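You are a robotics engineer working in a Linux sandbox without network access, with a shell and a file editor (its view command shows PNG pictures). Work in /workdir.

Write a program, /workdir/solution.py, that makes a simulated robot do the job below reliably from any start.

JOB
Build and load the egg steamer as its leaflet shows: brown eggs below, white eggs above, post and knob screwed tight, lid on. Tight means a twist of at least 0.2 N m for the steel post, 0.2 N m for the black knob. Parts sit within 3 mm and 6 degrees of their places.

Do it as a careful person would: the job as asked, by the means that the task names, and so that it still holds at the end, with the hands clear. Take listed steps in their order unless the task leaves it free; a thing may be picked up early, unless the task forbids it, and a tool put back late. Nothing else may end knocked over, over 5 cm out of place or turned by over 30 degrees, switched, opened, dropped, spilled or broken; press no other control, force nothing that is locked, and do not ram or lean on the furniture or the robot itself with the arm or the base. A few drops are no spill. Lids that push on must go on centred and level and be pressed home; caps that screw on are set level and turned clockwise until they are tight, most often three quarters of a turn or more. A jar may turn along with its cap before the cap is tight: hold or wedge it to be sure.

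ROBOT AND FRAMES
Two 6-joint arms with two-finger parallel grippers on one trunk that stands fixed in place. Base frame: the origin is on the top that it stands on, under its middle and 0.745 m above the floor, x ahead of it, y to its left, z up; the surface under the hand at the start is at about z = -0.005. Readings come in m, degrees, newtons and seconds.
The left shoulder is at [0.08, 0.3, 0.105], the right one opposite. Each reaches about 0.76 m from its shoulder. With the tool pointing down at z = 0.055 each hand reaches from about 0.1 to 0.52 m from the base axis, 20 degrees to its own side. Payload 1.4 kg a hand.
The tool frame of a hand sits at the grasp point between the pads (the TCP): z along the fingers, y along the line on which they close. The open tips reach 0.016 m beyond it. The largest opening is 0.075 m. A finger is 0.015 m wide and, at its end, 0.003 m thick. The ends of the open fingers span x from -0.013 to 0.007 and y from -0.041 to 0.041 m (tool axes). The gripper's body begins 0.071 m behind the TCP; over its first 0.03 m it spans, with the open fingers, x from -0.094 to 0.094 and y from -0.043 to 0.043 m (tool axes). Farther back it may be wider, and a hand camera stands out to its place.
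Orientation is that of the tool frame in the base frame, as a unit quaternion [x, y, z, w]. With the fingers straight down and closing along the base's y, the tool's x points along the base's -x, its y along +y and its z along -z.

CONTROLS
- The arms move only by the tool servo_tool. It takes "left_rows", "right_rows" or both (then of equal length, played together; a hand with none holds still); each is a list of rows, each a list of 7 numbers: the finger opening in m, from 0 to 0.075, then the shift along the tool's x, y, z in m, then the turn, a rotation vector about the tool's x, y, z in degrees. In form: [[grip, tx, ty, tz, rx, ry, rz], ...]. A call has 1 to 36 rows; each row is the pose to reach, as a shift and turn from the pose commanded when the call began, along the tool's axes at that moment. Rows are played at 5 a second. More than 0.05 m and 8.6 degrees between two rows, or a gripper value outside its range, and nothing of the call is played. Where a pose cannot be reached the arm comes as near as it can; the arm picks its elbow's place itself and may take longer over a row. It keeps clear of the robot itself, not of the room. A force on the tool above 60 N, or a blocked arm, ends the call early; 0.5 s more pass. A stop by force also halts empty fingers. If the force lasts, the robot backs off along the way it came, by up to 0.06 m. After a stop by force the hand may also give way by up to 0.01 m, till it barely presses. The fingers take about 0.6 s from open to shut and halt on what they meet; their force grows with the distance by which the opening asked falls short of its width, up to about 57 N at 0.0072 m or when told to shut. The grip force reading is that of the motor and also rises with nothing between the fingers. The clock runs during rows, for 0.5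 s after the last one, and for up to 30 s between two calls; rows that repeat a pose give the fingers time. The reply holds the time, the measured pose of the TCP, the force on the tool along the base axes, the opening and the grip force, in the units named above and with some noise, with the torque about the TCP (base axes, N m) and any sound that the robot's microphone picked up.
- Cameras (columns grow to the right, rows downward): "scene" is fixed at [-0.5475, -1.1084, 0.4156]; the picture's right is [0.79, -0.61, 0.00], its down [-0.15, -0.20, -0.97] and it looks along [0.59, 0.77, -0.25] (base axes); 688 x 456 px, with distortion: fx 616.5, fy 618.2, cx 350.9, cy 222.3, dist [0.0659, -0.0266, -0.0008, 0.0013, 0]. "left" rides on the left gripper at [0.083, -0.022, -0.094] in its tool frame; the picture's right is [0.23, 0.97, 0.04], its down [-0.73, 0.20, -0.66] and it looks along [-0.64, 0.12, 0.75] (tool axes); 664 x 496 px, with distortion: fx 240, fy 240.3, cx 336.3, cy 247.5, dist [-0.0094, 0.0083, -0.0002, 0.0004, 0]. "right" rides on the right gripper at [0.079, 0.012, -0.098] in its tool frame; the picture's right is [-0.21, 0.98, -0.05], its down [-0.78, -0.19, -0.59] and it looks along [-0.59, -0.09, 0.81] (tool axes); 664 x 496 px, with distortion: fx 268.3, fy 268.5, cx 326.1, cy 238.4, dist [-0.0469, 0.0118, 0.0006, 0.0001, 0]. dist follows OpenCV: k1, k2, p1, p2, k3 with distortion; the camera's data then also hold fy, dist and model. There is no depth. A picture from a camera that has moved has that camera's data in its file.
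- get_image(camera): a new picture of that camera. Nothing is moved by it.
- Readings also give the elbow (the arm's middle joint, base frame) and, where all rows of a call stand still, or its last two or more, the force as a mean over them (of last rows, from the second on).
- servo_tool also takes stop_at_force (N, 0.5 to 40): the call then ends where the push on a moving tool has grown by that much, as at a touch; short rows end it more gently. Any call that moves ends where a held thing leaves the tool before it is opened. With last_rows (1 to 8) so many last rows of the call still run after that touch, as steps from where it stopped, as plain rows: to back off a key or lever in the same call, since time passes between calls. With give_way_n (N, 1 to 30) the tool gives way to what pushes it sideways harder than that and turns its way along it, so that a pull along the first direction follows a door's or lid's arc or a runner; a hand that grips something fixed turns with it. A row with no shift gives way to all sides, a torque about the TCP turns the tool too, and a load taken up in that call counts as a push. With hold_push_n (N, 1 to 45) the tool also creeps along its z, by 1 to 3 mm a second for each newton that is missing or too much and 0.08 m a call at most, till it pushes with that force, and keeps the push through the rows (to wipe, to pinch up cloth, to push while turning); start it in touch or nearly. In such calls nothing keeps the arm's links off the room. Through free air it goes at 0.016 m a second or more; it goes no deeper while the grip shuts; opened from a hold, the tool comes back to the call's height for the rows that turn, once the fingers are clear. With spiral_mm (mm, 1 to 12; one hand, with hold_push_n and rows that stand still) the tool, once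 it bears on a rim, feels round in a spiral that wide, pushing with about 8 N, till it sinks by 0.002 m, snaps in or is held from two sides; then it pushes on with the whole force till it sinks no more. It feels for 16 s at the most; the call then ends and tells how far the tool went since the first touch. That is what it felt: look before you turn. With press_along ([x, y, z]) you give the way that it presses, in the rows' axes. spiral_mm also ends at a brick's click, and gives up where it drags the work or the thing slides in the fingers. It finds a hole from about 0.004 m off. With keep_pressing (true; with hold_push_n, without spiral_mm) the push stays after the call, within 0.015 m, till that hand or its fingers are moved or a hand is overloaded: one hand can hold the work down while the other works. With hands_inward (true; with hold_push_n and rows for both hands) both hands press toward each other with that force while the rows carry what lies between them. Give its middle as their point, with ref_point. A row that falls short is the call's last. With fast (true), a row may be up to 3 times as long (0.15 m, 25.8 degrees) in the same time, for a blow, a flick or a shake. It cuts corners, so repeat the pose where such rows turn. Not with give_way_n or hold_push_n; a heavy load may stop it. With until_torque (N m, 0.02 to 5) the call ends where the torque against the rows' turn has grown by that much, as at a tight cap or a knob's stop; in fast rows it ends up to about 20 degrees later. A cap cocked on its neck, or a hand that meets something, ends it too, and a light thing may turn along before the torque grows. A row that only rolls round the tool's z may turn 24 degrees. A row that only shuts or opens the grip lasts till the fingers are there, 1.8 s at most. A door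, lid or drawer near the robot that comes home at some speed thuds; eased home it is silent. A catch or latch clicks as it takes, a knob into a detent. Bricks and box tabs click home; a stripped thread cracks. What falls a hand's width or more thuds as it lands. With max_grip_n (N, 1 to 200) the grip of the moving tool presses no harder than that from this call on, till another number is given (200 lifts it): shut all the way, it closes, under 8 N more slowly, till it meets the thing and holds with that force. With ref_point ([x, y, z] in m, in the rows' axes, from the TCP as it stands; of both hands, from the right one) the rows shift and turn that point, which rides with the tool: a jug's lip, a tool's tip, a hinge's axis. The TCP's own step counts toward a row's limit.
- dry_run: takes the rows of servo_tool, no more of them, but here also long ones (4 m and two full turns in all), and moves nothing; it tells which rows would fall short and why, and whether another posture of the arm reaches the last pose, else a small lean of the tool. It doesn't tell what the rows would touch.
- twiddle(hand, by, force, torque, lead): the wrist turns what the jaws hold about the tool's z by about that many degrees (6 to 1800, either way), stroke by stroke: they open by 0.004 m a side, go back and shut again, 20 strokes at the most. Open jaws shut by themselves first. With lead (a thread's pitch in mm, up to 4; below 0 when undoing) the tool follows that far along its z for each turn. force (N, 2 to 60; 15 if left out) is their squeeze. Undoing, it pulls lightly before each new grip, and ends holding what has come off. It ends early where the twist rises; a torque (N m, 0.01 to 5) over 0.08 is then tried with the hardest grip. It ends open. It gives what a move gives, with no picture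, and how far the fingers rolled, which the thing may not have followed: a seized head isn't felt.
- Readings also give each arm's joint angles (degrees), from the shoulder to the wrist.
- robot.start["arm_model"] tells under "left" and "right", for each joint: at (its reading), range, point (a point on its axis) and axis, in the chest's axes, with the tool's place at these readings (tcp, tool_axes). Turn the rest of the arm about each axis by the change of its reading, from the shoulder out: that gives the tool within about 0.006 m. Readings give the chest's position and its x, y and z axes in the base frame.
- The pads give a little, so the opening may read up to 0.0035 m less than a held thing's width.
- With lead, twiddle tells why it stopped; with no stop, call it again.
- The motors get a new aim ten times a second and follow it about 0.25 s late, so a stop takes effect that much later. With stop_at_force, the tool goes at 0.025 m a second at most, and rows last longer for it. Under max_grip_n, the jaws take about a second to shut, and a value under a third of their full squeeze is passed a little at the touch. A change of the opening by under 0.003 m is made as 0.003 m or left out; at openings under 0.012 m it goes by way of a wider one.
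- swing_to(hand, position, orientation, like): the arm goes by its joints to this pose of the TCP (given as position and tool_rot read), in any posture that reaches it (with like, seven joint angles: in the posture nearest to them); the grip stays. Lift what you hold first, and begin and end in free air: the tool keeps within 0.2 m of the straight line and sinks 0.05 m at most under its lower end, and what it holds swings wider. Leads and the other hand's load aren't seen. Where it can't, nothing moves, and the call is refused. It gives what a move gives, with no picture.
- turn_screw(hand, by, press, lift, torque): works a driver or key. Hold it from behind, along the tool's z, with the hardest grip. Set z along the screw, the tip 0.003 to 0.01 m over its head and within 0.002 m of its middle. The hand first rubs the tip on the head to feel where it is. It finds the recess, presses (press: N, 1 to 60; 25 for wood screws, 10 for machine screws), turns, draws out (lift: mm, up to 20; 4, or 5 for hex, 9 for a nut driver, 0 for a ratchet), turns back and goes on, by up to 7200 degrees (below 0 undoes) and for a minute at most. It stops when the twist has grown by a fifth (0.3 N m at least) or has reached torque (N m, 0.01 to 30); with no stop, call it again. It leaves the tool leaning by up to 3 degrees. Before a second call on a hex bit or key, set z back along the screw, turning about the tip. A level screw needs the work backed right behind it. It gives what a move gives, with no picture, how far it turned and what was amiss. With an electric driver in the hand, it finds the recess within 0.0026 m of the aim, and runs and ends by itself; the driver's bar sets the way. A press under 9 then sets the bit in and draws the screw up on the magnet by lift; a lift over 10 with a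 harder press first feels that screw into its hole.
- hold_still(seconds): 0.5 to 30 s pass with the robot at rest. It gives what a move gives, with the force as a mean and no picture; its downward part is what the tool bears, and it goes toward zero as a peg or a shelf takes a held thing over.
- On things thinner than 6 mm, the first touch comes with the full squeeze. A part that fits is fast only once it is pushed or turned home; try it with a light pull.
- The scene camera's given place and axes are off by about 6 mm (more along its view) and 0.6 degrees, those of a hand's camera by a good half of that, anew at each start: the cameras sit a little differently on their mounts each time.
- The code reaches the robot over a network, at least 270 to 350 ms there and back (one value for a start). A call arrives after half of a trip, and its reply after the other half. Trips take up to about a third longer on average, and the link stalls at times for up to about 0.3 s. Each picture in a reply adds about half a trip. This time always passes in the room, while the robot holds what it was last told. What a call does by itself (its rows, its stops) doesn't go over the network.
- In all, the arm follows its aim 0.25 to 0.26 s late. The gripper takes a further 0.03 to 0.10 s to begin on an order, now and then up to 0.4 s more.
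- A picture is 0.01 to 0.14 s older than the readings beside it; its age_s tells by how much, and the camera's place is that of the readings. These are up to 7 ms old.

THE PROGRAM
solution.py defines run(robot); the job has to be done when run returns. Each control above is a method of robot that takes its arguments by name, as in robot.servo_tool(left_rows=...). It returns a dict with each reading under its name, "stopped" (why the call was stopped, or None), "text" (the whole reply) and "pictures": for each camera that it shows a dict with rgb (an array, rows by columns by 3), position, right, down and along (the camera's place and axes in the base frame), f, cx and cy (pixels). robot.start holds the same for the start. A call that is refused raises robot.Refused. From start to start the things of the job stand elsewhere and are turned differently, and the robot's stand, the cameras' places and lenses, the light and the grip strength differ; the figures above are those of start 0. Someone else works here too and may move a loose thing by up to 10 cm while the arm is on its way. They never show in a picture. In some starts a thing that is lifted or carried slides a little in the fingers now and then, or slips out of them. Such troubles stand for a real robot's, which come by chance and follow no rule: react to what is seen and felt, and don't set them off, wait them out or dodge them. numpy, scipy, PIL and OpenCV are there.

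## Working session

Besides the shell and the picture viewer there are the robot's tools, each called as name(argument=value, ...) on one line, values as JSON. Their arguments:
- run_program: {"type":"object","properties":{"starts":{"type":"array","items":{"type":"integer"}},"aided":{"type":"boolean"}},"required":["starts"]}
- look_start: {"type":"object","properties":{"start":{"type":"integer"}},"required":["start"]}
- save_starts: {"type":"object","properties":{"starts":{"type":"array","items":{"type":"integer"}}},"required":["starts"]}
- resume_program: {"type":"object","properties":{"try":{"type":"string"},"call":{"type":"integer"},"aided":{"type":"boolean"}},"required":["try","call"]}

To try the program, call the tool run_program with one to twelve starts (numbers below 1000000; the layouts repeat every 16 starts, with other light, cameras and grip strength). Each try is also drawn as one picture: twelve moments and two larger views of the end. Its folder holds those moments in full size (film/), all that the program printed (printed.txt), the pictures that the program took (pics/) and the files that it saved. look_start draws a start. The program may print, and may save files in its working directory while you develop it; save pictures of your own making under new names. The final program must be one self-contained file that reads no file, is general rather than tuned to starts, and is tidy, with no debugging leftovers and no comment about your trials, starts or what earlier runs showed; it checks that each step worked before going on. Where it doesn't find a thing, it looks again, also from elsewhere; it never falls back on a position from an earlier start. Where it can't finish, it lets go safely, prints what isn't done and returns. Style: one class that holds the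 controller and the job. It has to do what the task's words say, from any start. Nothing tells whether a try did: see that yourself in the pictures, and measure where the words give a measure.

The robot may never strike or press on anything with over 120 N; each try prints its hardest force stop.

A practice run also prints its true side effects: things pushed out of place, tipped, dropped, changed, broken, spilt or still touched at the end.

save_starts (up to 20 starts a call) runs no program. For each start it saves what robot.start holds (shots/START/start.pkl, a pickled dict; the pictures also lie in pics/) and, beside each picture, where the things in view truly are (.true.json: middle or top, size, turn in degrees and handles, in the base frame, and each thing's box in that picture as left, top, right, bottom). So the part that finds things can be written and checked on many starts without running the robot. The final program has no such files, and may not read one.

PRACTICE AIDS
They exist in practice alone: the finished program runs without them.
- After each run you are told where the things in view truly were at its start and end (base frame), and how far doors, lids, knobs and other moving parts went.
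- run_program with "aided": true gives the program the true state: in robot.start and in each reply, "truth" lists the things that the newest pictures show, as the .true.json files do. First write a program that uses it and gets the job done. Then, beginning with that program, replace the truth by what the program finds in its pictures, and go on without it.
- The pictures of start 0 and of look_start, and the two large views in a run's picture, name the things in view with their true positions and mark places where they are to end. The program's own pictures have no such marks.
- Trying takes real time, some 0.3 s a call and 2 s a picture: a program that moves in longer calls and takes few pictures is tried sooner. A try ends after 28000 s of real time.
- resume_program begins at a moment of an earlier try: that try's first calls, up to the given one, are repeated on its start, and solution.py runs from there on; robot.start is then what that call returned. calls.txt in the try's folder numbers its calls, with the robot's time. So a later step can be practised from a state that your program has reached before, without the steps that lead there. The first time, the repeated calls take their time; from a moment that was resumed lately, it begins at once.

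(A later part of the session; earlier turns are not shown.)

```bash
cd /workdir && cat src/h_handle.py
```

```text
    # ------------------------------------------------------------ looking round

    def tour(self):
        """Pictures the table with both hands, and finds on the way how their cameras sit."""
        views = []
        for hand in SIDE:
            for *figures, self.jaws[hand] in SURVEY:
                self.travel(hand, posture(hand, *figures))
                views.append(self.view(hand))
            self.park(hand)
            own = views[-len(SURVEY):]
            self.sight_fingers([view for view in own if view.opening > 70])
            self.sight_fingers([view for view in own if view.opening < 5])
            for view in own:
                view.free = gripper_mask(view, self.lens_mount(hand), view.opening)
        return views

    def survey(self):
        views = self.tour()
        self.base = self.base or self.find_base(views)
        if not self.base:
            for spot in np.array(SEARCH_SPOTS, float):
                self.base = self.base or self.find_base(self.look_about(spot, 120, 2))
            raise RuntimeError('the steamer base did not show at first sight')
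        self.seek_missing(views)
        heights = self.map_clutter(views)
        views.clear()
        self.set_clutter(heights)
        for name, count in KIT.items():
            while len(self.named(name)) < count and self.search(name, SEARCH_SPOTS):
                pass

    def vantage(self, spot, radius, earlier, low):
        """Pictures the area about a spot from where a hand sees it well, and otherwise than earlier views did."""
        area, options = spot + np.vstack([ring(radius * share, 0, 8)[:, :3] for share in (0.3, 1)]), []
        for hand in SIDE:
            inward, lens = -SIDE[hand] * bearing(spot - SHOULDER[hand]) / DEG, self.first_views[hand]
            q = posture(hand, *self.random.uniform([inward - 40, 170, 70, -90, -15], [inward + 40, 520, 270, 90, 70], (1500, 5)).T)
            q = q[leeway(q) > 4]
            cameras, lens.free = self.tool(hand, q) @ self.lens_mount(hand), gripper_mask(lens, self.lens_mount(hand), 75)
            seen, sights = carry(inverse(cameras), area), cameras[:, :3, 3] - spot
            clear = np.all([rod_gap(top - 30 * Z, cameras[:, None, :3, 3], area, 55) > 0 for top in SHOULDER.values()], 0)
            merits = (in_picture(lens, project(lens, seen)) & (seen[..., 2] > 20) & clear).mean(1) ** 2
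            merits *= (self.room(hand, q, 30 if low else HEADROOM) > 26) / (np.linalg.norm(sights, axis=1) + 60)
            merits *= level(unit(sights)) ** (2 * low) * (0.1 if self.held(hand) else 1) * (np.abs(q[:, 0]) < 105 * DEG)
            for view in earlier:
                merits *= np.minimum(0.1 + np.linalg.norm(unit(sights) - unit(view.given[:3, 3] - spot), axis=1), 0.8)
            options.append((merits.max(), hand, q[merits.argmax()]))
        merit, hand, q = max(options, key=lambda option: option[0])
        if merit > 0:
            self.jaws[hand] = 0 if self.held(hand) else 75
            self.travel(hand, q)
        return self.view(hand)

    def look_about(self, spot, radius, count, low=False):
        views = []
        for _ in range(count):
            views.append(self.vantage(spot, radius, views, low))
        return views

    def search(self, name, spots):
        """Looks for one more part of this name about each spot in turn, and harder where it was last seen."""
        for spot in np.array(spots, float):
            likely = tuple(spot) not in SEARCH_SPOTS
            views, area = self.look_about(spot, 120, 2 + likely), grid_about(spot[0] + [-190, 190], spot[1] + [-190, 190])
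            self.map_edges(views)
            for thing in self.seek(views, name, 1, area, leniency=0.1 * (likely and name.endswith('egg'))):
                under = level(TABLE_GRID - self.middle(thing)[:2]) < EXTENT[thing.kind] * self.scale + 12
                self.set_clutter(np.where(under, np.minimum(self.clutter, 19 * (thing.kind == 'egg')), self.clutter))
                return thing
        return None

    def relocate(self, thing, keep=False):
        """Looks for a thing that is not where it was. If it shows nowhere near, it is forgotten or kept as an obstacle."""
        note('RELOCATE', thing.name, self.middle(thing), thing.doubts)
        if thing.bearer != 'table' and self.recheck(thing):
            thing.doubts += 1
            return
        self.things.remove(thing)
        self.search_spots = [self.middle(thing) * [1, 1, 0]] + SEARCH_SPOTS
        found = self.search(thing.name, self.search_spots[:1])
        if found:
            found.doubts = thing.doubts + (apart(self.where(found), self.where(thing)) < 10)
        elif keep:
            thing.doubts += 1
            self.things.append(thing)

    def sight(self, view, thing):
        """Updates a thing, which may have slid, from a picture. Tells if it is there, or None if that doesn't show."""
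        root = thing
        while not isinstance(root.bearer, str):
            root = root.bearer
        freedom = resting_spread(root.kind, tilt(root.pose) > 0.3) if root.bearer == 'table' else SLIDE_IN_HAND
        rolls = root.kind == 'egg' and root.bearer != 'table'
        before, best, top, verdict = self.snapshot(), None, SUPPORT[thing.kind] - 0.1 * rolls, False
        for slide, handicap in ((0.3, 0), (2.5, 0.04), (8, 0.1), (9, 0.13)):
            self.loosen(root.key, freedom * (slide / 4) ** 2 + rolls * spread(0, 0.4 * slide ** 2))
            fit = self.measure(view, thing, widely=slide > 8)
            if fit is None or fit.share < 0.5 or fit.support - handicap > SUPPORT[thing.kind] - 0.2:
                verdict = None
            if fit is None or fit.share < (0.15 if thing is self.base else 0.25):
                break
            note(' sight', thing.name, slide, fit.support, fit.share, fit.strain)
            if fit.support - handicap > top and fit.strain < 25:
                best, top = (fit, self.snapshot()), fit.support - handicap
            if top > (0.88 if root.bearer == 'table' else 0.8) or (slide > 1 and root is not thing and EXTENT[thing.kind] < 50):
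                break
            if slide > 5 and not rolls and (best or fit.share < 0.5):
                break
        self.value, self.covariance = best[1] if best else before
        if best:
            best[0].accept()
        return True if best else verdict

    def look(self, hand, *things):
        self.latest = self.view(hand)
        return [self.sight(self.latest, thing) for thing in things]

    def steamer(self):
        """The large parts of the steamer as far as it is built."""
        return [self.base] + self.seated('glass collar') + self.seated('egg rack')

    def rethink(self, views, thing, guesses):
        """Puts a thing at that guess of pose and covariance which the pictures bear out best, favouring the first."""
        merits = []
        for T, covariance in guesses:
            before = self.snapshot()
            self.put(thing, thing.bearer, T, covariance)
            merit = self.follow(views, thing, finely=True) + 0.05 * (not merits)
            merits.append(merit - (tilt(inverse(T) @ self.where(thing)) > 30 * DEG))
            self.value, self.covariance = before
        note('rethink', thing.name, np.array(merits))
        self.put(thing, thing.bearer, *guesses[np.argmax(merits)])
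        return self.follow(views, thing)

    def find_steamer(self, lost=False):
        """Finds how the steamer is turned and, if it is lost, where it has gone. Gives the pictures taken."""
        T = self.where(self.base)
        views = self.look_about(self.middle(self.steamer()[-1]), 120 if lost else 80, 2 + lost)
        if lost:
            self.map_edges(views)
            spots = grid_about(T[0, 3] + [-150, 150], T[1, 3] + [-150, 150])
            cells = peaks(self.score_table(views, 'base', False, spots)[0], 5)
            places = [T] + [pose((*spots[cell], self.table), T[:3, :3]) for cell in cells]
            self.rethink(views, self.base, [(place, resting_spread('base', False)) for place in places])
        turned = self.where(self.base) @ about(Z, self.handle_turn(views, self.base))
        self.put(self.base, 'table', turned, resting_spread('base', False, 2))
        self.follow(views, self.base)
        return views

    def find_stance(self, views, egg):
        """Finds whether an egg stands or lies, and where its tip points."""
        upright = pose(self.where(egg)[:3, 3])
        tipped = upright @ about(Z, np.arange(8) * 45 * DEG)[:, None] @ about(Y, np.array([45, 90, 135]) * DEG)
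        return self.rethink(views, egg, [(T, resting_spread('egg', T is not upright or egg.bearer != 'table'))
                                         for T in (upright, *tipped.reshape(-1, 4, 4))])

    def recheck(self, thing):
        """Finds the steamer anew and looks from several sides at a part that should be on it. Tells if it is."""
        views = self.find_steamer(lost=True) + self.look_about(self.middle(thing), EXTENT[thing.kind], 2, low=True)
        if thing.kind == 'egg':
            support, thing.studied = self.find_stance(views, thing), True
        else:
            support = self.rethink(views, thing, [(self.where(thing) @ rest, spread(1.5, 3)) for rest in rest_poses(thing.kind, False)])
        note('RECHECK', thing.name, support, show_view(self, views[0]), show_view(self, views[-1]))
        return support > SUPPORT[thing.kind] - 0.1

    def study(self, thing):
        """Looks at an egg that doesn't stand from several sides, to tell its tip from its blunt end."""
        if thing.kind == 'egg' and tilt(self.where(thing)) > 12 * DEG and not thing.studied:
            self.find_stance(self.look_about(self.middle(thing), 30, 3), thing)
            thing.studied = True

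    # ------------------------------------------------------------ handling

    def inspect(self, hand, thing, close):
        """Looks at a thing and its neighbours and finds those again that have gone. Tells if all was in place."""
        near = [other for other in self.things if other.bearer == 'table' and other not in (thing, self.base)
                and not other.doubts and apart(self.where(other), self.where(thing)) < 220]
        shown = self.look(hand, thing, *near)
        if close and not thing.doubts and thing.bearer == 'table':
            shown[0] = bool(shown[0])
        gone = [other for other, there in zip([thing] + near, shown) if there is False]
        for other in gone:
            self.relocate(other, keep=other is not thing)
        return not gone

    def grips(self, hand, thing):
        return self.opening[hand] > 0.2 * thing.hold.width

    def pick(self, plan):
        """Closes in on a thing, looking on the way, and lifts it. Tells if it is in the hand."""
        hand, thing, planned = plan.hand, plan.thing, self.where(plan.thing)
        grip = thing.hold = plan.hold
        hover, views = self.hover(thing, planned), []
        note('PICK', thing.name, hand, plan.cost, 'lean', tilt(plan.grasp @ FINGERS_DOWN) / DEG, 'RELAY' * (plan.seat.bearer == 'table'))
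        self.jaws[hand] = self.jaw_gap(thing)
        for rise in (70, 0):
            self.travel(hand, self.standoff(hand, raised(self.where(thing) @ plan.grasp, hover), rise))
            if not self.inspect(hand, thing, close=not rise):
                return False
            views.append(self.latest)
            if thing.kind == 'egg' and thing.bearer == 'table' and not rise and not thing.studied:
                self.find_stance(views, thing)
                thing.pose = thing.pose @ about(Z, untwist(inverse(self.where(thing)) @ planned)[5])
            if apart(self.where(thing), planned) > 6 or tilt(inverse(planned) @ self.where(thing)) > 10 * DEG:
                return False
        self.settle(hand, raised(self.where(thing) @ plan.grasp, hover), 2.5)
        self.glide(hand, raised(self.where(thing) @ plan.grasp, 20))
        self.settle(hand, raised(self.where(thing) @ plan.grasp, 6), 1)
        if self.look(hand, thing)[0] is not False or thing.doubts:
            self.approach(hand, self.where(thing) @ plan.grasp)
            self.set_jaws(hand, 0, grip.force)
        note('gripped', self.opening[hand], grip.width * self.scale, self.reading[hand + '_grip_force'])
        tool, T = self.tool(hand), self.where(thing)
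        if not self.grips(hand, thing) or abs(self.opening[hand] - grip.width * self.scale) > grip.leeway:
            self.set_jaws(hand, self.jaw_gap(thing))
            self.barred[hand].append(self.q[hand])
            self.glide(hand, raised(tool, hover))
            self.relocate(thing)
            return False
        off_centre = carry(inverse(tool) @ T @ plan.grasp, grip.depth * Z)[1]
        self.put(thing, hand, pose(-off_centre * tool[:3, 1]) @ T, spread((0.7, 0.3, 0.7), 1.5), 8 * Z)
        self.glide(hand, raised(tool, hover))
        self.look(hand, thing)
        return True

    def grasp_on(self, thing):
        """The tool's pose in the frame of the thing that it holds."""
        return inverse(self.where(thing)) @ self.tool(thing.bearer)

    def has_slid(self, plan):
        now, planned = inverse(self.grasp_on(plan.thing)), inverse(plan.grasp)
        return tilt(plan.grasp @ now) > 8 * DEG or np.linalg.norm(carry(now - planned, plan.thing.hold.points.mean(0))) > 8

    def tool_for(self, plan, height):
        """The tool pose that holds a plan's thing at this height over its seat."""
        if not self.grips(plan.hand, plan.thing) or self.has_slid(plan):
            raise RuntimeError(f'the {plan.thing.name} has slipped')
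        return raised(self.frame(plan.seat.bearer) @ plan.pose, height) @ self.grasp_on(plan.thing)

    def nearest_stop(self, plan):
        """The best stop that a held thing can be taken to as it is held."""
        return min(itertools.islice(self.stops(plan.thing, plan.seat), 200), key=lambda stop: stop[0] + self.placing(
            plan.hand, plan.thing, self.grasp_on(plan.thing), stop[1])[0])[1]

    def bring_over(self, plan, retry=True):
        """Carries a thing over its seat or, if it has slid so that it can't go there, over a stop."""
        hand, thing = plan.hand, plan.thing
        cost, T = self.placing(hand, thing, self.grasp_on(thing), plan.seat)
        if not np.isfinite(cost) and not self.has_slid(plan):
            cost, T = self.placing(hand, thing, plan.grasp, plan.seat)
        if not np.isfinite(cost):
            plan.seat = self.nearest_stop(plan)
            cost, T = self.placing(hand, thing, self.grasp_on(thing), plan.seat)
        plan.grasp, plan.pose = self.grasp_on(thing), inverse(self.frame(plan.seat.bearer)) @ T
        self.travel(hand, self.joints(hand, self.tool_for(plan, plan.seat.lift)))
        shown = self.look(hand, thing, *self.steamer(), *(self.seated('white egg') or self.seated('brown egg')))[1:]
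        if retry and plan.seat.bearer != 'table' and False in shown and True not in shown:
            note('LOST STEAMER')
            self.find_steamer(lost=True)
            self.bring_over(plan, retry=False)

    def lower(self, plan, height):
        """Brings a thing down to a height just over its seat and lines it up there by sight."""
        self.glide(plan.hand, self.tool_for(plan, min(height + 16, plan.seat.lift)))
        self.settle(plan.hand, self.tool_for(plan, height + 1), 1)
        self.look(plan.hand, plan.thing, *self.steamer())
        self.settle(plan.hand, self.tool_for(plan, height))

    def release(self, plan):
        hand, thing, T = plan.hand, plan.thing, self.where(plan.thing)
        self.put(thing, plan.seat.bearer, T, spread(1.5, 2))
        self.let_go(hand, self.jaw_gap(thing, loosely=True))
        self.glide(hand, raised(self.tool(hand), self.hover(thing, T)))

    def set_down(self, plan):
        """Stands or lays a thing on a bare seat."""
        self.lower(plan, 5)
        self.approach(plan.hand, self.tool_for(plan, -1.5))
        self.release(plan)

    def next_plan(self, name, seats):
        loose = [thing for thing in self.named(name) if not thing.seat]
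        loose = [thing for thing in loose if thing.bearer != 'table'] or loose or [self.search(name, self.search_spots)]
        if not loose[0]:
            raise RuntimeError(f'no {name} is to be seen')
        for thing in loose:
            self.study(thing)
        plan = self.choose(loose, seats)
        if not np.isfinite(plan.cost):
            self.forget_mishaps()
            self.relocate(plan.thing, keep=True)
            raise RuntimeError(f'neither hand can take the {name}')
        return plan

    def fetch(self, name, seats):
        """Brings a part of this name over one of the seats, with a stop for a new grasp if need be."""
        for _ in range(12):
            if not any(map(self.held, SIDE)):
                self.errand = self.next_plan(name, seats)
                if not self.pick(self.errand):
                    continue
            self.bring_over(self.errand)
            if self.errand.seat.final:
                return self.errand
            self.put_aside(self.errand)
        raise RuntimeError(f'the {name} could not be picked up')

    def put_aside(self, plan):
        self.set_down(plan)
        self.put(plan.thing, plan.seat.bearer, self.frame(plan.seat.bearer) @ plan.pose,
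                 resting_spread(plan.thing.kind, tilt(plan.pose) > 0.3))
        plan.thing.studied = False

    def thread_on(self, plan, top, depth=4):
        """Pecks a part onto a stud or rim whose top it meets this high over its seat, till it sinks in."""
        self.lower(plan, top + 3)
        lead = np.zeros(3)
        for peck in range(24):
            spot = 0.45 * np.sqrt(max(0, peck - 1)) * turn(Z * 2.4 * peck)[:, 0]
            miss = self.approach(plan.hand, pose(spot + lead) @ self.tool_for(plan, top - depth))
            if miss[2] < depth / 2:
                note('PECKS', plan.thing.name, peck + 1)
                return
            lead = np.clip(lead - 0.6 * (miss + lead), -2.5, 2.5) * [1, 1, 0]
        self.glide(plan.hand, self.tool_for(plan, plan.seat.lift))
        self.find_steamer(lost=True)
        raise RuntimeError(f'the {plan.thing.name} does not go on')
```

```bash
cd /workdir && cat src/g_plan.py src/f_move.py
```

```text
    # ------------------------------------------------------------ keeping clear

    def set_clutter(self, heights):
        """Notes how high unknown things may stand on the table, and works out the distance to them all round."""
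        self.clutter, levels = heights, 3 + 6 * np.arange(52, dtype=np.float32)
        outside, inside = gaps = np.full((2, *heights[::2, ::2].shape, len(levels)), 999, np.float32)
        for height, (gap, filled) in itertools.product(levels, zip(gaps, (False, True))):
            layer = ((heights[::2, ::2] > height) == filled).astype(np.uint8)
            across = 6 * np.minimum(cv2.distanceTransform(layer, cv2.DIST_L2, cv2.DIST_MASK_PRECISE), 999)
            np.minimum(gap, np.hypot(across[..., None], levels - height), gap)
        self.clutter_gaps = outside - inside

    def clutter_gap(self, points):
        cells = (points - np.r_[TABLE_GRID[0, 0], self.table + 3]) / 6
        return ndimage.map_coordinates(self.clutter_gaps, np.moveaxis(cells, -1, 0), order=1, mode='nearest')

    def held(self, hand):
        return next((thing for thing in self.things if thing.bearer == hand), None)

    def body(self, hand, q, opening, load=None):
        """Centres and radii of balls that fill a hand, its load and its forearm, for each posture."""
        balls = gripper_balls(opening, self.mount[hand][:3, 3])
        if load:
            hull = carry(inverse(self.tool(hand)) @ self.where(load), HULLS[load.kind] * self.scale)
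            balls = np.vstack([balls, np.c_[hull, np.ones(len(hull))]])
        _, elbow, first, second = np.moveaxis(arm_points(hand, q), 1, 0)
        motor = second - 45 * (about(Z, q[:, 0]) @ about(Y, q[:, 1:4].sum(1)))[:, :3, 0]
        arm = np.stack([motor] + [first + share * (elbow - first) for share in (0, 0.25, 0.5, 0.75, 1)], 1)
        return (np.concatenate([carry(self.tool(hand, q), balls[:, :3]), arm], 1),
                np.r_[balls[:, 3], 38, 38, 36, 36, 40, 50])

    def gap_to(self, things, points):
        gaps = np.full(points.shape[:-1], 99.)
        for thing in things:
            near = (np.abs(points - self.middle(thing)) < EXTENT[thing.kind] * self.scale + 55).all(-1)
            local = carry(inverse(self.where(thing)), points[near]) / self.scale
            gaps[near] = np.minimum(gaps[near], part_gap(thing.kind, local, filled=True) * self.scale)
        return gaps

    def robot_gap(self, hand, q, points, other_q):
        """Distance to the mast, the arms' feet and pedestals, the upper arm, the other arm and the side of the work area."""
        other_tool = tool_at(OTHER[hand], other_q)
        chain = np.vstack([arm_points(OTHER[hand], other_q), carry(other_tool, np.array([[-25, 0, -40], [45, 0, -95]]))])
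        rods = [(0 * Z, 20 * Z, 66), (0 * Z, 95 * Z, 40), (0 * Z, 500 * Z - 120 * X, 43), (620 * Z, 620 * Z - 150 * X, 90)]
        rods += [(top - 90 * Z, top, 54) for top in SHOULDER.values()]
        gaps = np.min([rod_gap(points, *rod) for rod in rods + list(zip(chain, chain[1:], (75, 90, 85, 85, 70)))], 0)
        shoulder, elbow = np.moveaxis(arm_points(hand, q)[:, None, :2], 2, 0)
        for end, radius in ((elbow, 42), (shoulder + Z, 56)):
            gaps[:, :-6] = np.minimum(gaps[:, :-6], rod_gap(points[:, :-6], shoulder, end, radius))
        x, y, z = np.moveaxis(points, -1, 0)
        feet = box_gap(np.abs(x - 62) - 38, np.abs(np.abs(y) - 300) - 111, z - 66) - 3
        fence = 130 + max([410] + [SIDE[hand] * self.middle(thing)[1] for thing in self.things])
        return np.minimum(np.minimum(gaps, feet) - self.caution, fence - SIDE[hand] * y)

    def hindrance(self, hand, tool, opening):
        """The cost of how closely the robot's own guard hems in a tool pose; near its body a dry run tells."""
        descent = raised(tool, np.array([110, 85, 60, 30, 0]))
        wobbles = [T @ twist(way * size) for T in descent[:2:-1]
                   for size in np.diag([4, 4, 0, 3 * DEG, 3 * DEG, 3 * DEG])[[0, 1, 4, 5]] for way in (1, -1)]
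        q = np.clip(self.joints(hand, np.concatenate([descent, wobbles])), JOINT_LOW, JOINT_HIGH)
        points, radii = self.body(hand, q[2:5], opening)
        if (self.robot_gap(hand, q[2:5], points, posture(OTHER[hand], *PARKED)) - radii).min() > 10:
            return 0
        for known, cost in self.asked[hand]:
            if np.abs(known - q[4]).max() < DEG / 2:
                return cost
        if abs(self.jaws[hand] - opening) > 1:
            self.set_jaws(hand, opening)
        rows = self.rows(hand, [*np.linspace(self.aim[hand], q[0], 16), *q[1:]])
        text = self.robot.dry_run(**{hand + '_rows': rows})['text']
        short = np.isin(np.arange(17, 37), [int(row) for row in re.findall(r'\d+', text.split('(')[0])])
        note('ASKED', hand, tool[:3, 3], tool[:3, 2], bearing(tool[:3, 0]) / DEG, (self.robot_gap(hand, q[2:5], points, posture(OTHER[hand], *PARKED)) - radii).min(), ''.join('.x'[int(s)] for s in short), text[:250])
        self.asked[hand].append((q[4], np.inf if short[2:4].any() else 1.5 * short.sum()))
        return self.asked[hand][-1][1]

    def room(self, hand, q, floor):
        """How much room an open hand, its load and its arm have in each posture, also over a level floor."""
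        points, radii = self.body(hand, q, 75, self.held(hand))
        others = [thing for thing in self.things if thing.bearer != hand]
        return (np.min([self.gap_to(others, points), self.clutter_gap(points), points[..., 2] - self.table - floor,
                        self.robot_gap(hand, q, points, posture(OTHER[hand], *PARKED))], 0) - radii).min(1)

    def standoff(self, hand, tool, distance):
        """A posture up to this far back and up from a tool pose."""
        backs = pose(np.outer(np.linspace(distance, 0, 6), unit(Z - tool[:3, 2])))
        q = np.clip(self.joints(hand, backs @ tool), JOINT_LOW, JOINT_HIGH)
        return q[np.argmax(np.minimum(self.room(hand, q, 0), 20) - np.arange(6))]

    def find_path(self, hand, goal):
        """A smooth path of the joints that keeps its distance from everything, or as much of it as its ends allow."""
        start, load = self.q[hand], self.held(hand)
        others = [thing for thing in self.things if thing is not load]

        def path(bows, count=44):
            s = np.linspace(0, 1, count)[:, None]
            return start + (goal - start) * s * s * (3 - 2 * s) + np.sin(np.pi * s * [1, 2, 3]) @ bows

        def rate(bows):
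            q = path(bows)
            points, radii = self.body(hand, q, max(self.opening[hand], self.jaws[hand]), load)
            hard = np.min([self.gap_to(others, points), points[..., 2] - self.table,
                           self.robot_gap(hand, q, points, self.q[OTHER[hand]])], 0)
            gaps = np.array([hard, self.clutter_gap(points), points[..., 2] - self.table - HEADROOM]) - radii
            ends = [gaps[:, [end]] - 2 + np.multiply.outer([0.25, 0.25, 0.5], np.linalg.norm(points - points[end], axis=2))
                    for end in (0, -1)]
            wanted = np.minimum(np.min(ends, 0), 26)
            crowding = (np.maximum(wanted - gaps, 0).max(2) ** 2).sum(1) @ [1, 0.3, 0.1]
            safe = (gaps[0] > np.minimum(gaps[0, [0, -1]].min(0) - 2.5, 0.35 * wanted[0])).all()
            beyond = np.maximum(min(2, *leeway(q[[0, -1]])) - leeway(q), 0)
            length = np.linalg.norm(np.diff(points[:, [0, -5]], axis=0), axis=2).sum() + 60 * np.abs(np.diff(q, axis=0)).sum()
            return length + crowding + 30 * beyond.sum(), safe and beyond.max() < 1, crowding < 50

        lifts = [np.outer([1, skew, 0.25], [0, -lift, -lift * share, 0, 0, 0]) * DEG
                 for lift in (4, 9, 16, 28) for share in (0, 1) for skew in (-0.4, 0, 0.4)] + [np.zeros((3, 6))]
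        (cost, safe, roomy), bows = min(((rate(bows), bows) for bows in lifts), key=lambda trial: trial[0][0])
        for attempt in range(500):
            if safe and (roomy or attempt > 120):
                break
            nudge = np.outer(self.random.normal(size=3), self.random.normal(size=6) * [1, 1, 1, 2, 2, 2])
            trial = bows + nudge * (self.random.random(6) < 0.5) * self.random.choice([0.7, 2, 6]) * DEG
            rating = rate(trial)
            if rating[0] < cost:
                (cost, safe, roomy), bows = rating, trial
        note('path', attempt, cost, safe, roomy)
        if not safe:
            raise RuntimeError(f'the {hand} arm has no free way')
        q = path(bows, 200)
        moves = np.hypot(np.linalg.norm(np.diff(tool_at(hand, q)[:, :3, 3], axis=0), axis=1) / 24,
                         np.linalg.norm(np.diff(q, axis=0), axis=1) / (9 * DEG))
        marks = np.r_[0, np.cumsum(moves)]
        eased = marks[-1] * (1 - np.cos(np.linspace(0, np.pi, 4 + int(marks[-1]))[1:])) / 2
        return np.array([np.interp(eased, marks, joint) for joint in q.T]).T

    # ------------------------------------------------------------ choosing grasps

    def rate_poses(self, hand, tools, thing, T, opening, lift, slack=0):
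        """How awkward tool poses are at a thing that is at pose T, with the way straight up; infinite if impossible.

        The robot's own body is taken to be smaller by the slack."""
        q = self.joints(hand, raised(tools[:, None], np.array([0, 0.4, 1]) * lift))
        room, costs = leeway(q).min(1), np.full(len(tools), np.inf)
        able = room > 1
        if not able.any():
            return costs
        q = q[able].reshape(-1, 6)
        points, radii = self.body(hand, q, opening)
        back = np.abs(carry(inverse(self.tool(hand, q[0])), points[0])[:, 2] - 12)
        others = [other for other in self.things if other is not thing and other.bearer not in list(SIDE)]
        floor = np.minimum(points[..., 2] - self.table, self.gap_to([o for o in others if o.kind == 'rack'], points))
        own = part_gap(thing.kind, carry(inverse(T), points[::3]).reshape(-1, 3) / self.scale) * self.scale
        floor[::3] = np.minimum(floor[::3], own.reshape(-1, len(radii)))
        guard = self.robot_gap(hand, q, points, posture(OTHER[hand], *PARKED))
        around = np.minimum(self.gap_to([o for o in others if o.kind != 'rack'], points), guard + slack)
        shares = np.array([(floor - radii) / np.clip(0.2 * back - 1, 0.5, 14), (around - radii) / np.minimum(7 + 0.1 * back, 18),
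                           (self.clutter_gap(points) - radii) / np.minimum(7 + 0.1 * back, 18)])
        crowding = np.clip(1 - shares.reshape(3, able.sum(), -1).min(2), 0, None)
        costs[able] = np.where(crowding[:2].max(0) < 0.85, 10 * (crowding[:2] ** 2).sum(0) + 10 * np.log1p(crowding[2] ** 2)
                               + 4 * np.exp(-room[able] / 5), np.inf)
        costs[able] += 0.01 * slack * np.maximum(10 - (guard - radii).reshape(able.sum(), -1).min(1), 0)
        for barred in self.barred[hand]:
            costs[able] += 12 * np.exp(-((q[::3] - barred) ** 2).sum(1) / (25 * DEG) ** 2)
        return costs

    def jaw_gap(self, thing, loosely=False):
        """The opening with which to close in on a thing, or just to let it loose."""
        return min(75, thing.hold.width * self.scale + thing.hold.spare - 7 * (loosely and thing.kind == 'egg'))

    def grasps(self, hand, thing, T, slack):
        """The best grasp, as cost and tool pose, for each lean of the tool. Close to the robot it offers more."""
        grip, lying, hemmed = thing.hold, tilt(T) > 20 * DEG, slack and T[0, 3] < 200
        squared = T @ about(Z, bearing(T[2])) if grip is HOLDS[thing.kind] else pose(T[:3, 3])
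        leaning = pose(grip.points[:, None] * self.scale) @ about(Y, -LEANS) @ FINGERS_DOWN
        yaws, found = np.r_[YAWS, YAWS + YAWS[1] / 2] if hemmed else YAWS, []
        for off_centre in (0, 3.5) if hemmed and thing.kind == 'egg' else (0,):
            tools = squared @ about(Z, yaws) @ leaning.reshape(-1, 1, 4, 4) @ pose((-off_centre, 0, -grip.depth))
            askew = np.abs(tools[..., 2, 1])
            tried = (tools[..., 2, 2] < -0.4) & (askew < (0.45 if thing.kind == 'egg' else 0.1))
            costs = np.full(tried.shape, np.inf)
            costs[tried] = self.rate_poses(hand, tools[tried], thing, T, self.jaw_gap(thing), self.hover(thing, T), slack)
            costs += 6 * askew * lying + 2 * (1 + tools[..., 2, 2]) + off_centre / 2
            found += [(row[i], poses[i]) for row, poses in zip(costs, tools) for i in np.argsort(row)[:8 if hemmed else 1]]
        return [grasp for grasp in found if np.isfinite(grasp[0])]

    def hover(self, thing, T):
        return thing.hold.hover * self.scale * (0.6 if thing.kind == 'post' and tilt(T) > 1 else 1)

    def placing(self, hand, thing, grasp, seat):
        """The best way, as cost and the thing's pose, to bring it to a seat with this grasp (tool in thing's frame)."""
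        T = self.frame(seat.bearer) @ seat.pose
        turns = seat.turns
        if tilt(T) > 0.3 and thing.hold is HOLDS[thing.kind]:
            turns = bearing(T[2]) - bearing(grasp[:3, 1]) + np.array([-90, 90]) * DEG
        poses = T @ about(Z, turns)
        costs = self.rate_poses(hand, poses @ grasp, thing, T, self.jaw_gap(thing, loosely=True), seat.lift)
        return costs.min(), poses[costs.argmin()]

    def plan(self, thing, seat, stop=None):
        """The best way to take a thing to a seat in one go, from where it is or from a stop."""
        T, slack = (self.frame(stop.bearer) @ stop.pose, 0) if stop else (self.where(thing), 20)
        best = SimpleNamespace(cost=np.inf, thing=thing, seat=seat)
        laid_aside = thing.kind == 'egg' and seat.bearer == 'table' and tilt(seat.pose) > 1
        thing.hold = HOLDS['egg any way round' if laid_aside else thing.kind]
        options = [(cost, hand, tool) for hand in SIDE for cost, tool in self.grasps(hand, thing, T, slack)]
        for cost, hand, tool in sorted(options, key=lambda option: option[0]):
            grasp = inverse(T) @ tool
            if cost < best.cost and (tilt(seat.pose) > 0.3 or tilt(grasp @ FINGERS_DOWN) < MOST_LEAN):
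                cost += self.placing(hand, thing, grasp, seat)[0]
                if cost < best.cost and slack:
                    cost += self.hindrance(hand, tool, self.jaw_gap(thing))
                if cost < best.cost:
                    best = SimpleNamespace(cost=cost, thing=thing, seat=seat, hand=hand, grasp=grasp, hold=thing.hold)
        return best

    def seat(self, kind, bearer, T, turns=YAWS, final=True):
        """A place for a part: its pose at scale 1 on the table or another part, and how it may be turned there."""
        return SimpleNamespace(bearer=bearer, pose=pose(T[:3, 3] * self.scale, T[:3, :3]), turns=turns, final=final,
                               lift=(25 if bearer == 'table' else HOLDS[kind].entry) * self.scale)

    def free_seats(self, thing, count):
        """Random bare places on the table where a thing can stand or lie."""
        spots = np.c_[self.random.uniform([120, -480], [480, 480], (1500, 2)), np.full(1500, self.table + 8)]
        others = [other for other in self.things if other is not thing]
        room = np.min([self.clutter_gap(spots), *(level(spots - shoulder) - 120 for shoulder in SHOULDER.values()),
                       *(level(spots - self.middle(other)) - EXTENT[other.kind] * self.scale for other in others)], 0)
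        room -= EXTENT[thing.kind] * self.scale
        for spot in itertools.islice(itertools.cycle(spots[room >= np.clip(np.sort(room)[-40], 2, 15)]), count):
            lying = thing.kind in ('post', 'egg') and tilt(self.where(thing)) > 1 and self.random.random() < 0.7
            yield self.seat(thing.kind, 'table', pose(spot * [1, 1, 0] / self.scale) @ about(Z, self.random.choice(YAWS))
                            @ self.random.choice(rest_poses(thing.kind, lying)), final=False)

    def stops(self, thing, seat):
        """Places, with their costs, where a thing may wait for a new grasp. An egg does best aslant in its own hole."""
        if thing.kind == 'egg' and seat.bearer != 'table':
            for slant, heading in itertools.product((35, 50, 65, 85), YAWS):
                T = pose(seat.pose[:3, 3] / self.scale) @ about(Z, heading) @ about(Y, slant * DEG)
                if T[:2, 2] @ unit(T[:2, 3]) > -0.6:
                    yield 1 + slant / 40, self.seat('egg', seat.bearer, T, final=False)
        for stop in self.free_seats(thing, 400):
            yield 16 if thing.kind == 'egg' else 4, stop

    @staticmethod
    def better(plan, leg, onward):
        """A plan, or a first leg if that costs less together with what follows it."""
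        leg.cost += onward
        return leg if leg.cost < plan.cost else plan

    def plan_relay(self, plan):
        """The first leg of a way to a plan's seat with a stop between, if that beats the plan."""
        best = plan
        for tried, (onward, stop) in enumerate(self.stops(plan.thing, plan.seat)):
            if best.cost < max(onward, 3.5 + 0.04 * tried):
                break
            onward += self.plan(plan.thing, plan.seat, stop).cost
            if onward < best.cost:
                best = self.better(best, self.plan(plan.thing, stop), onward)
        return best

    def plan_detour(self, plan):
        """The first leg of the best way round an awkward plan: by a stop, or by moving a loose part out of the way."""
        best, T = self.plan_relay(plan), self.where(plan.thing)
        loose = [other for other in self.things if other.bearer == 'table' and other not in (plan.thing, self.base)]
        for other in sorted(loose, key=lambda other: apart(self.where(other), T) - EXTENT[other.kind])[:3]:
            if best.cost < 16:
                break
            self.things.remove(other)
            onward = 12 + self.plan_relay(self.plan(plan.thing, plan.seat)).cost
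            self.things.append(other)
            for stop in self.free_seats(other, 30):
                if onward < best.cost and apart(stop.pose, T) > 250:
                    best = self.better(best, self.plan(other, stop), onward)
        return best

    def choose(self, things, seats):
        """Shares the seats out among the things and gives the plan to begin with."""
        if things[0].bearer != 'table':
            things, seats = things[:1], [min(seats, key=lambda seat: apart(seat.pose, things[0].pose))]
        plans = [[self.plan(thing, seat) for seat in seats] for thing in things]
        pairs = zip(*linear_sum_assignment([[min(plan.cost, 40) for plan in row] for row in plans]))
        plan = min((plans[i][j] for i, j in pairs), key=lambda plan: plan.cost)
        return plan if plan.cost < 5 else self.plan_detour(plan)

    def plan_stroke(self, thing, height):
        """The hand, first grasp and span of the best clockwise stroke on a screw that is gripped at this height."""
        T, strokes = self.where(thing), [(np.inf, None, None, 0)]
        for hand, lean in itertools.product(SIDE, (0, 8, -8, 16, -16, 28, -28, 42)):
            grasps = pose(Z * height) @ about(Z, -YAWS) @ about(Y, -lean * DEG) @ FINGERS_DOWN @ pose(-10 * Z)
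            costs = self.rate_poses(hand, T @ grasps, thing, T, self.jaw_gap(thing), 22) + abs(lean) / 12
            wrist = self.joints(hand, T @ grasps)[:, 5]
            for first, count in itertools.product(range(len(YAWS)), range(5, 16, 2)):
                run = (first + np.arange(count)) % len(YAWS)
                if np.abs(np.diff(wrist[run])).max() < 1:
                    strokes.append((costs[run].max() + 30 / count, hand, grasps[first], YAWS[count - 1]))
        return min(strokes, key=lambda stroke: stroke[0])[1:]

    # ------------------------------------------------------------ moving

    def start_motion(self):
        self.aim, self.jaws, self.adrift = dict(self.q), dict(self.opening), {}
        self.ways, self.sag = ({hand: np.zeros(6) for hand in SIDE} for _ in range(2))
        self.random = np.random.default_rng(0)
        self.forget_mishaps()
        self.set_clutter(np.full(TABLE_GRID.shape[:2], 70.))
        for hand in SIDE:
            self.rest(hand)

    def forget_mishaps(self):
        """Drops the extra distance kept from the robot's body, the postures that are shunned and what dry runs told."""
        self.caution = 0
        self.barred, self.asked = ({hand: [] for hand in SIDE} for _ in range(2))

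    def command(self, control, **arguments):
        self.take_reading(getattr(self.robot, control)(**arguments))
        return self.reading

    def rest(self, hand):
        """Puts the command where the arm is, so that it is known again and presses on nothing."""
        self.aim[hand] = np.clip(self.q[hand] + self.sag[hand], JOINT_LOW, JOINT_HIGH)
        self.ways[hand], self.adrift[hand], T = np.zeros(6), False, tool_at(hand, self.aim[hand])
        try:
            self.command('swing_to', hand=hand, position=(T[:3, 3] / 1000).tolist(),
                         orientation=Rotation.from_matrix(T[:3, :3]).as_quat().tolist())
        except self.robot.Refused:
            note('ADRIFT')
            self.adrift[hand] = True

    def rows(self, hand, aims):
        moves = [untwist(T) for T in inverse(tool_at(hand, self.aim[hand])) @ tool_at(hand, np.array(aims))]
        return [np.r_[np.clip(self.jaws[hand], 0, 75) / 1000, move[:3] / 1000, move[3:] / DEG].tolist() for move in moves]

    def send(self, hand, aims, **options):
        """Plays joint commands as rows. Gives what stopped them, if anything did."""
        steps = [self.aim[hand]]
        for aim in np.clip(aims, JOINT_LOW, JOINT_HIGH):
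            move = untwist(inverse(tool_at(hand, steps[-1])) @ tool_at(hand, aim))
            count = 1 + int(max(np.linalg.norm(move[:3]) / 42, np.linalg.norm(move[3:]) / (8 * DEG)))
            steps += list(np.linspace(steps[-1], aim, count + 1)[1:])
        for part in np.array_split(steps[1:], 1 + len(steps) // 36):
            reply = self.command('servo_tool', **{hand + '_rows': self.rows(hand, part)}, **options)
            self.aim[hand] = part[-1]
            trouble = reply['stopped'] or next((reply[key] for key in reply if 'out of reach' in key), None)
            if trouble:
                note('STOPPED', self.q[hand] / DEG, self.q[OTHER[hand]] / DEG)
                self.rest(hand)
                if reply['stopped'] or 'meet' in trouble or np.abs(self.q[hand] - part[-1]).max() > 12 * DEG:
                    return trouble
        return ''

    def play(self, hand, aims, **options):
        """Plays joint commands. It cuts short an end that the robot's guard bars, and backs off if it is stopped."""
        way, trouble = np.vstack([self.aim[hand], aims]), self.send(hand, aims, **options)
        if 'meet' in trouble and np.abs(self.q[hand] - way[-1]).max() < 10 * DEG:
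            trouble = self.send(hand, way[-1:], **options)
        if trouble:
            reached = np.abs(way - self.q[hand]).max(1).argmin()
            self.send(hand, way[max(reached - 4, 0):max(reached, 1)][::-1])
            self.caution += 3 * ('meet' in trouble)
            self.give_up(hand, f'was stopped: {trouble}')

    def give_up(self, hand, reason):
        self.barred[hand].append(self.q[hand])
        raise RuntimeError(f'the {hand} hand {reason}')

    def trace(self, hand, path, push=0):
        """Leads the joints through these readings, allowing for their friction, the load and a push downward in newtons."""
        aims, last, load = [], self.q[hand], self.held(hand)
        weight = load.hold.weight * self.scale ** 3 if load else 0
        centre = carry(inverse(self.tool(hand)), self.middle(load)) if load else np.zeros(3)
        for q in path:
            moving, J = np.abs(q - last) > 0.5 * DEG, jacobian(hand, q)
            self.ways[hand], last = np.where(moving, np.sign(q - last), self.ways[hand]), np.where(moving, q, last)
            torques = (weight - push) * J[2] + weight * np.cross(tool_at(hand, q)[:3, :3] @ centre, Z) @ J[3:]
            aims.append(q + self.sag[hand] + self.ways[hand] * DRAG + torques / STIFFNESS)
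        self.play(hand, aims)

    def glide(self, hand, T, step=8, push=0):
        """Moves the tool straight to a pose; gives how far it ends from there."""
        here = self.tool(hand)
        move = untwist(inverse(here) @ T)
        count = 1 + int(max(np.linalg.norm(move[:3]) / step, np.linalg.norm(move[3:]) / (4 * DEG)))
        self.trace(hand, self.joints(hand, np.array([here @ twist(move * (i + 1) / count) for i in range(count)])), push)
        note('glide', self.tool(hand)[:3, 3] - T[:3, 3], 'dq', (self.q[hand] - self.joints(hand, T)) / DEG, 'F', self.reading[hand + '_contact_force'])
        return self.tool(hand)[:3, 3] - T[:3, 3]

    def approach(self, hand, T):
        """Comes down on a pose with a run-up of every joint, so that friction holds each back as it did last time."""
        q, run_up = self.joints(hand, T), RUN_UP.copy()
        J = jacobian(hand, q)[:2]
        run_up[3:5] = np.clip(np.linalg.solve(J[:, 3:5], -J @ run_up), -4 * DEG, 4 * DEG)
        self.trace(hand, q + np.outer([1, 1, 0.65, 0.3, 0], run_up))
        note('approach', self.tool(hand)[:3, 3] - T[:3, 3], 'dq', (self.q[hand] - q) / DEG, 'sag', self.sag[hand] / DEG, 'F', self.reading[hand + '_contact_force'])
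        return self.tool(hand)[:3, 3] - T[:3, 3]

    def settle(self, hand, T, within=0.6):
        """Brings the tool to a pose in free air and learns how far the joints fall short there."""
        sag = self.sag[hand]
        for _ in range(5):
            miss = self.approach(hand, T)
            if miss[2] > 2.5 and self.reading[hand + '_contact_force'][2] > 8:
                self.sag[hand] = sag
                self.give_up(hand, 'touches something')
            self.sag[hand] = np.clip(self.sag[hand] + 0.85 * (self.joints(hand, T) - self.q[hand]), -2 * DEG, 2 * DEG)
            if level(miss) < within and abs(miss[2]) < 2 * within:
                break

    def set_jaws(self, hand, opening, force=200):
        self.jaws[hand] = opening
        self.play(hand, [self.aim[hand]] * 3, max_grip_n=force)

    def let_go(self, hand, opening):
        """Takes the strain off the arm, so that it doesn't jump, and opens the jaws."""
        self.ways[hand] = np.zeros(6)
        self.trace(hand, [self.q[hand]] * 2)
        self.set_jaws(hand, opening)

    def lead(self, hand, goal):
        self.trace(hand, [*self.find_path(hand, goal), goal])
        if self.adrift[hand]:
            self.rest(hand)

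    def parked(self, hand):
        return np.abs(self.q[hand] - posture(hand, *PARKED)).max() < 5 * DEG

    def travel(self, hand, goal):
        """Takes a hand to a posture, with the other one out of its way."""
        self.park(OTHER[hand])
        self.lead(hand, goal)

    def park(self, hand):
        if not self.parked(hand):
            self.lead(hand, posture(hand, *PARKED))
```

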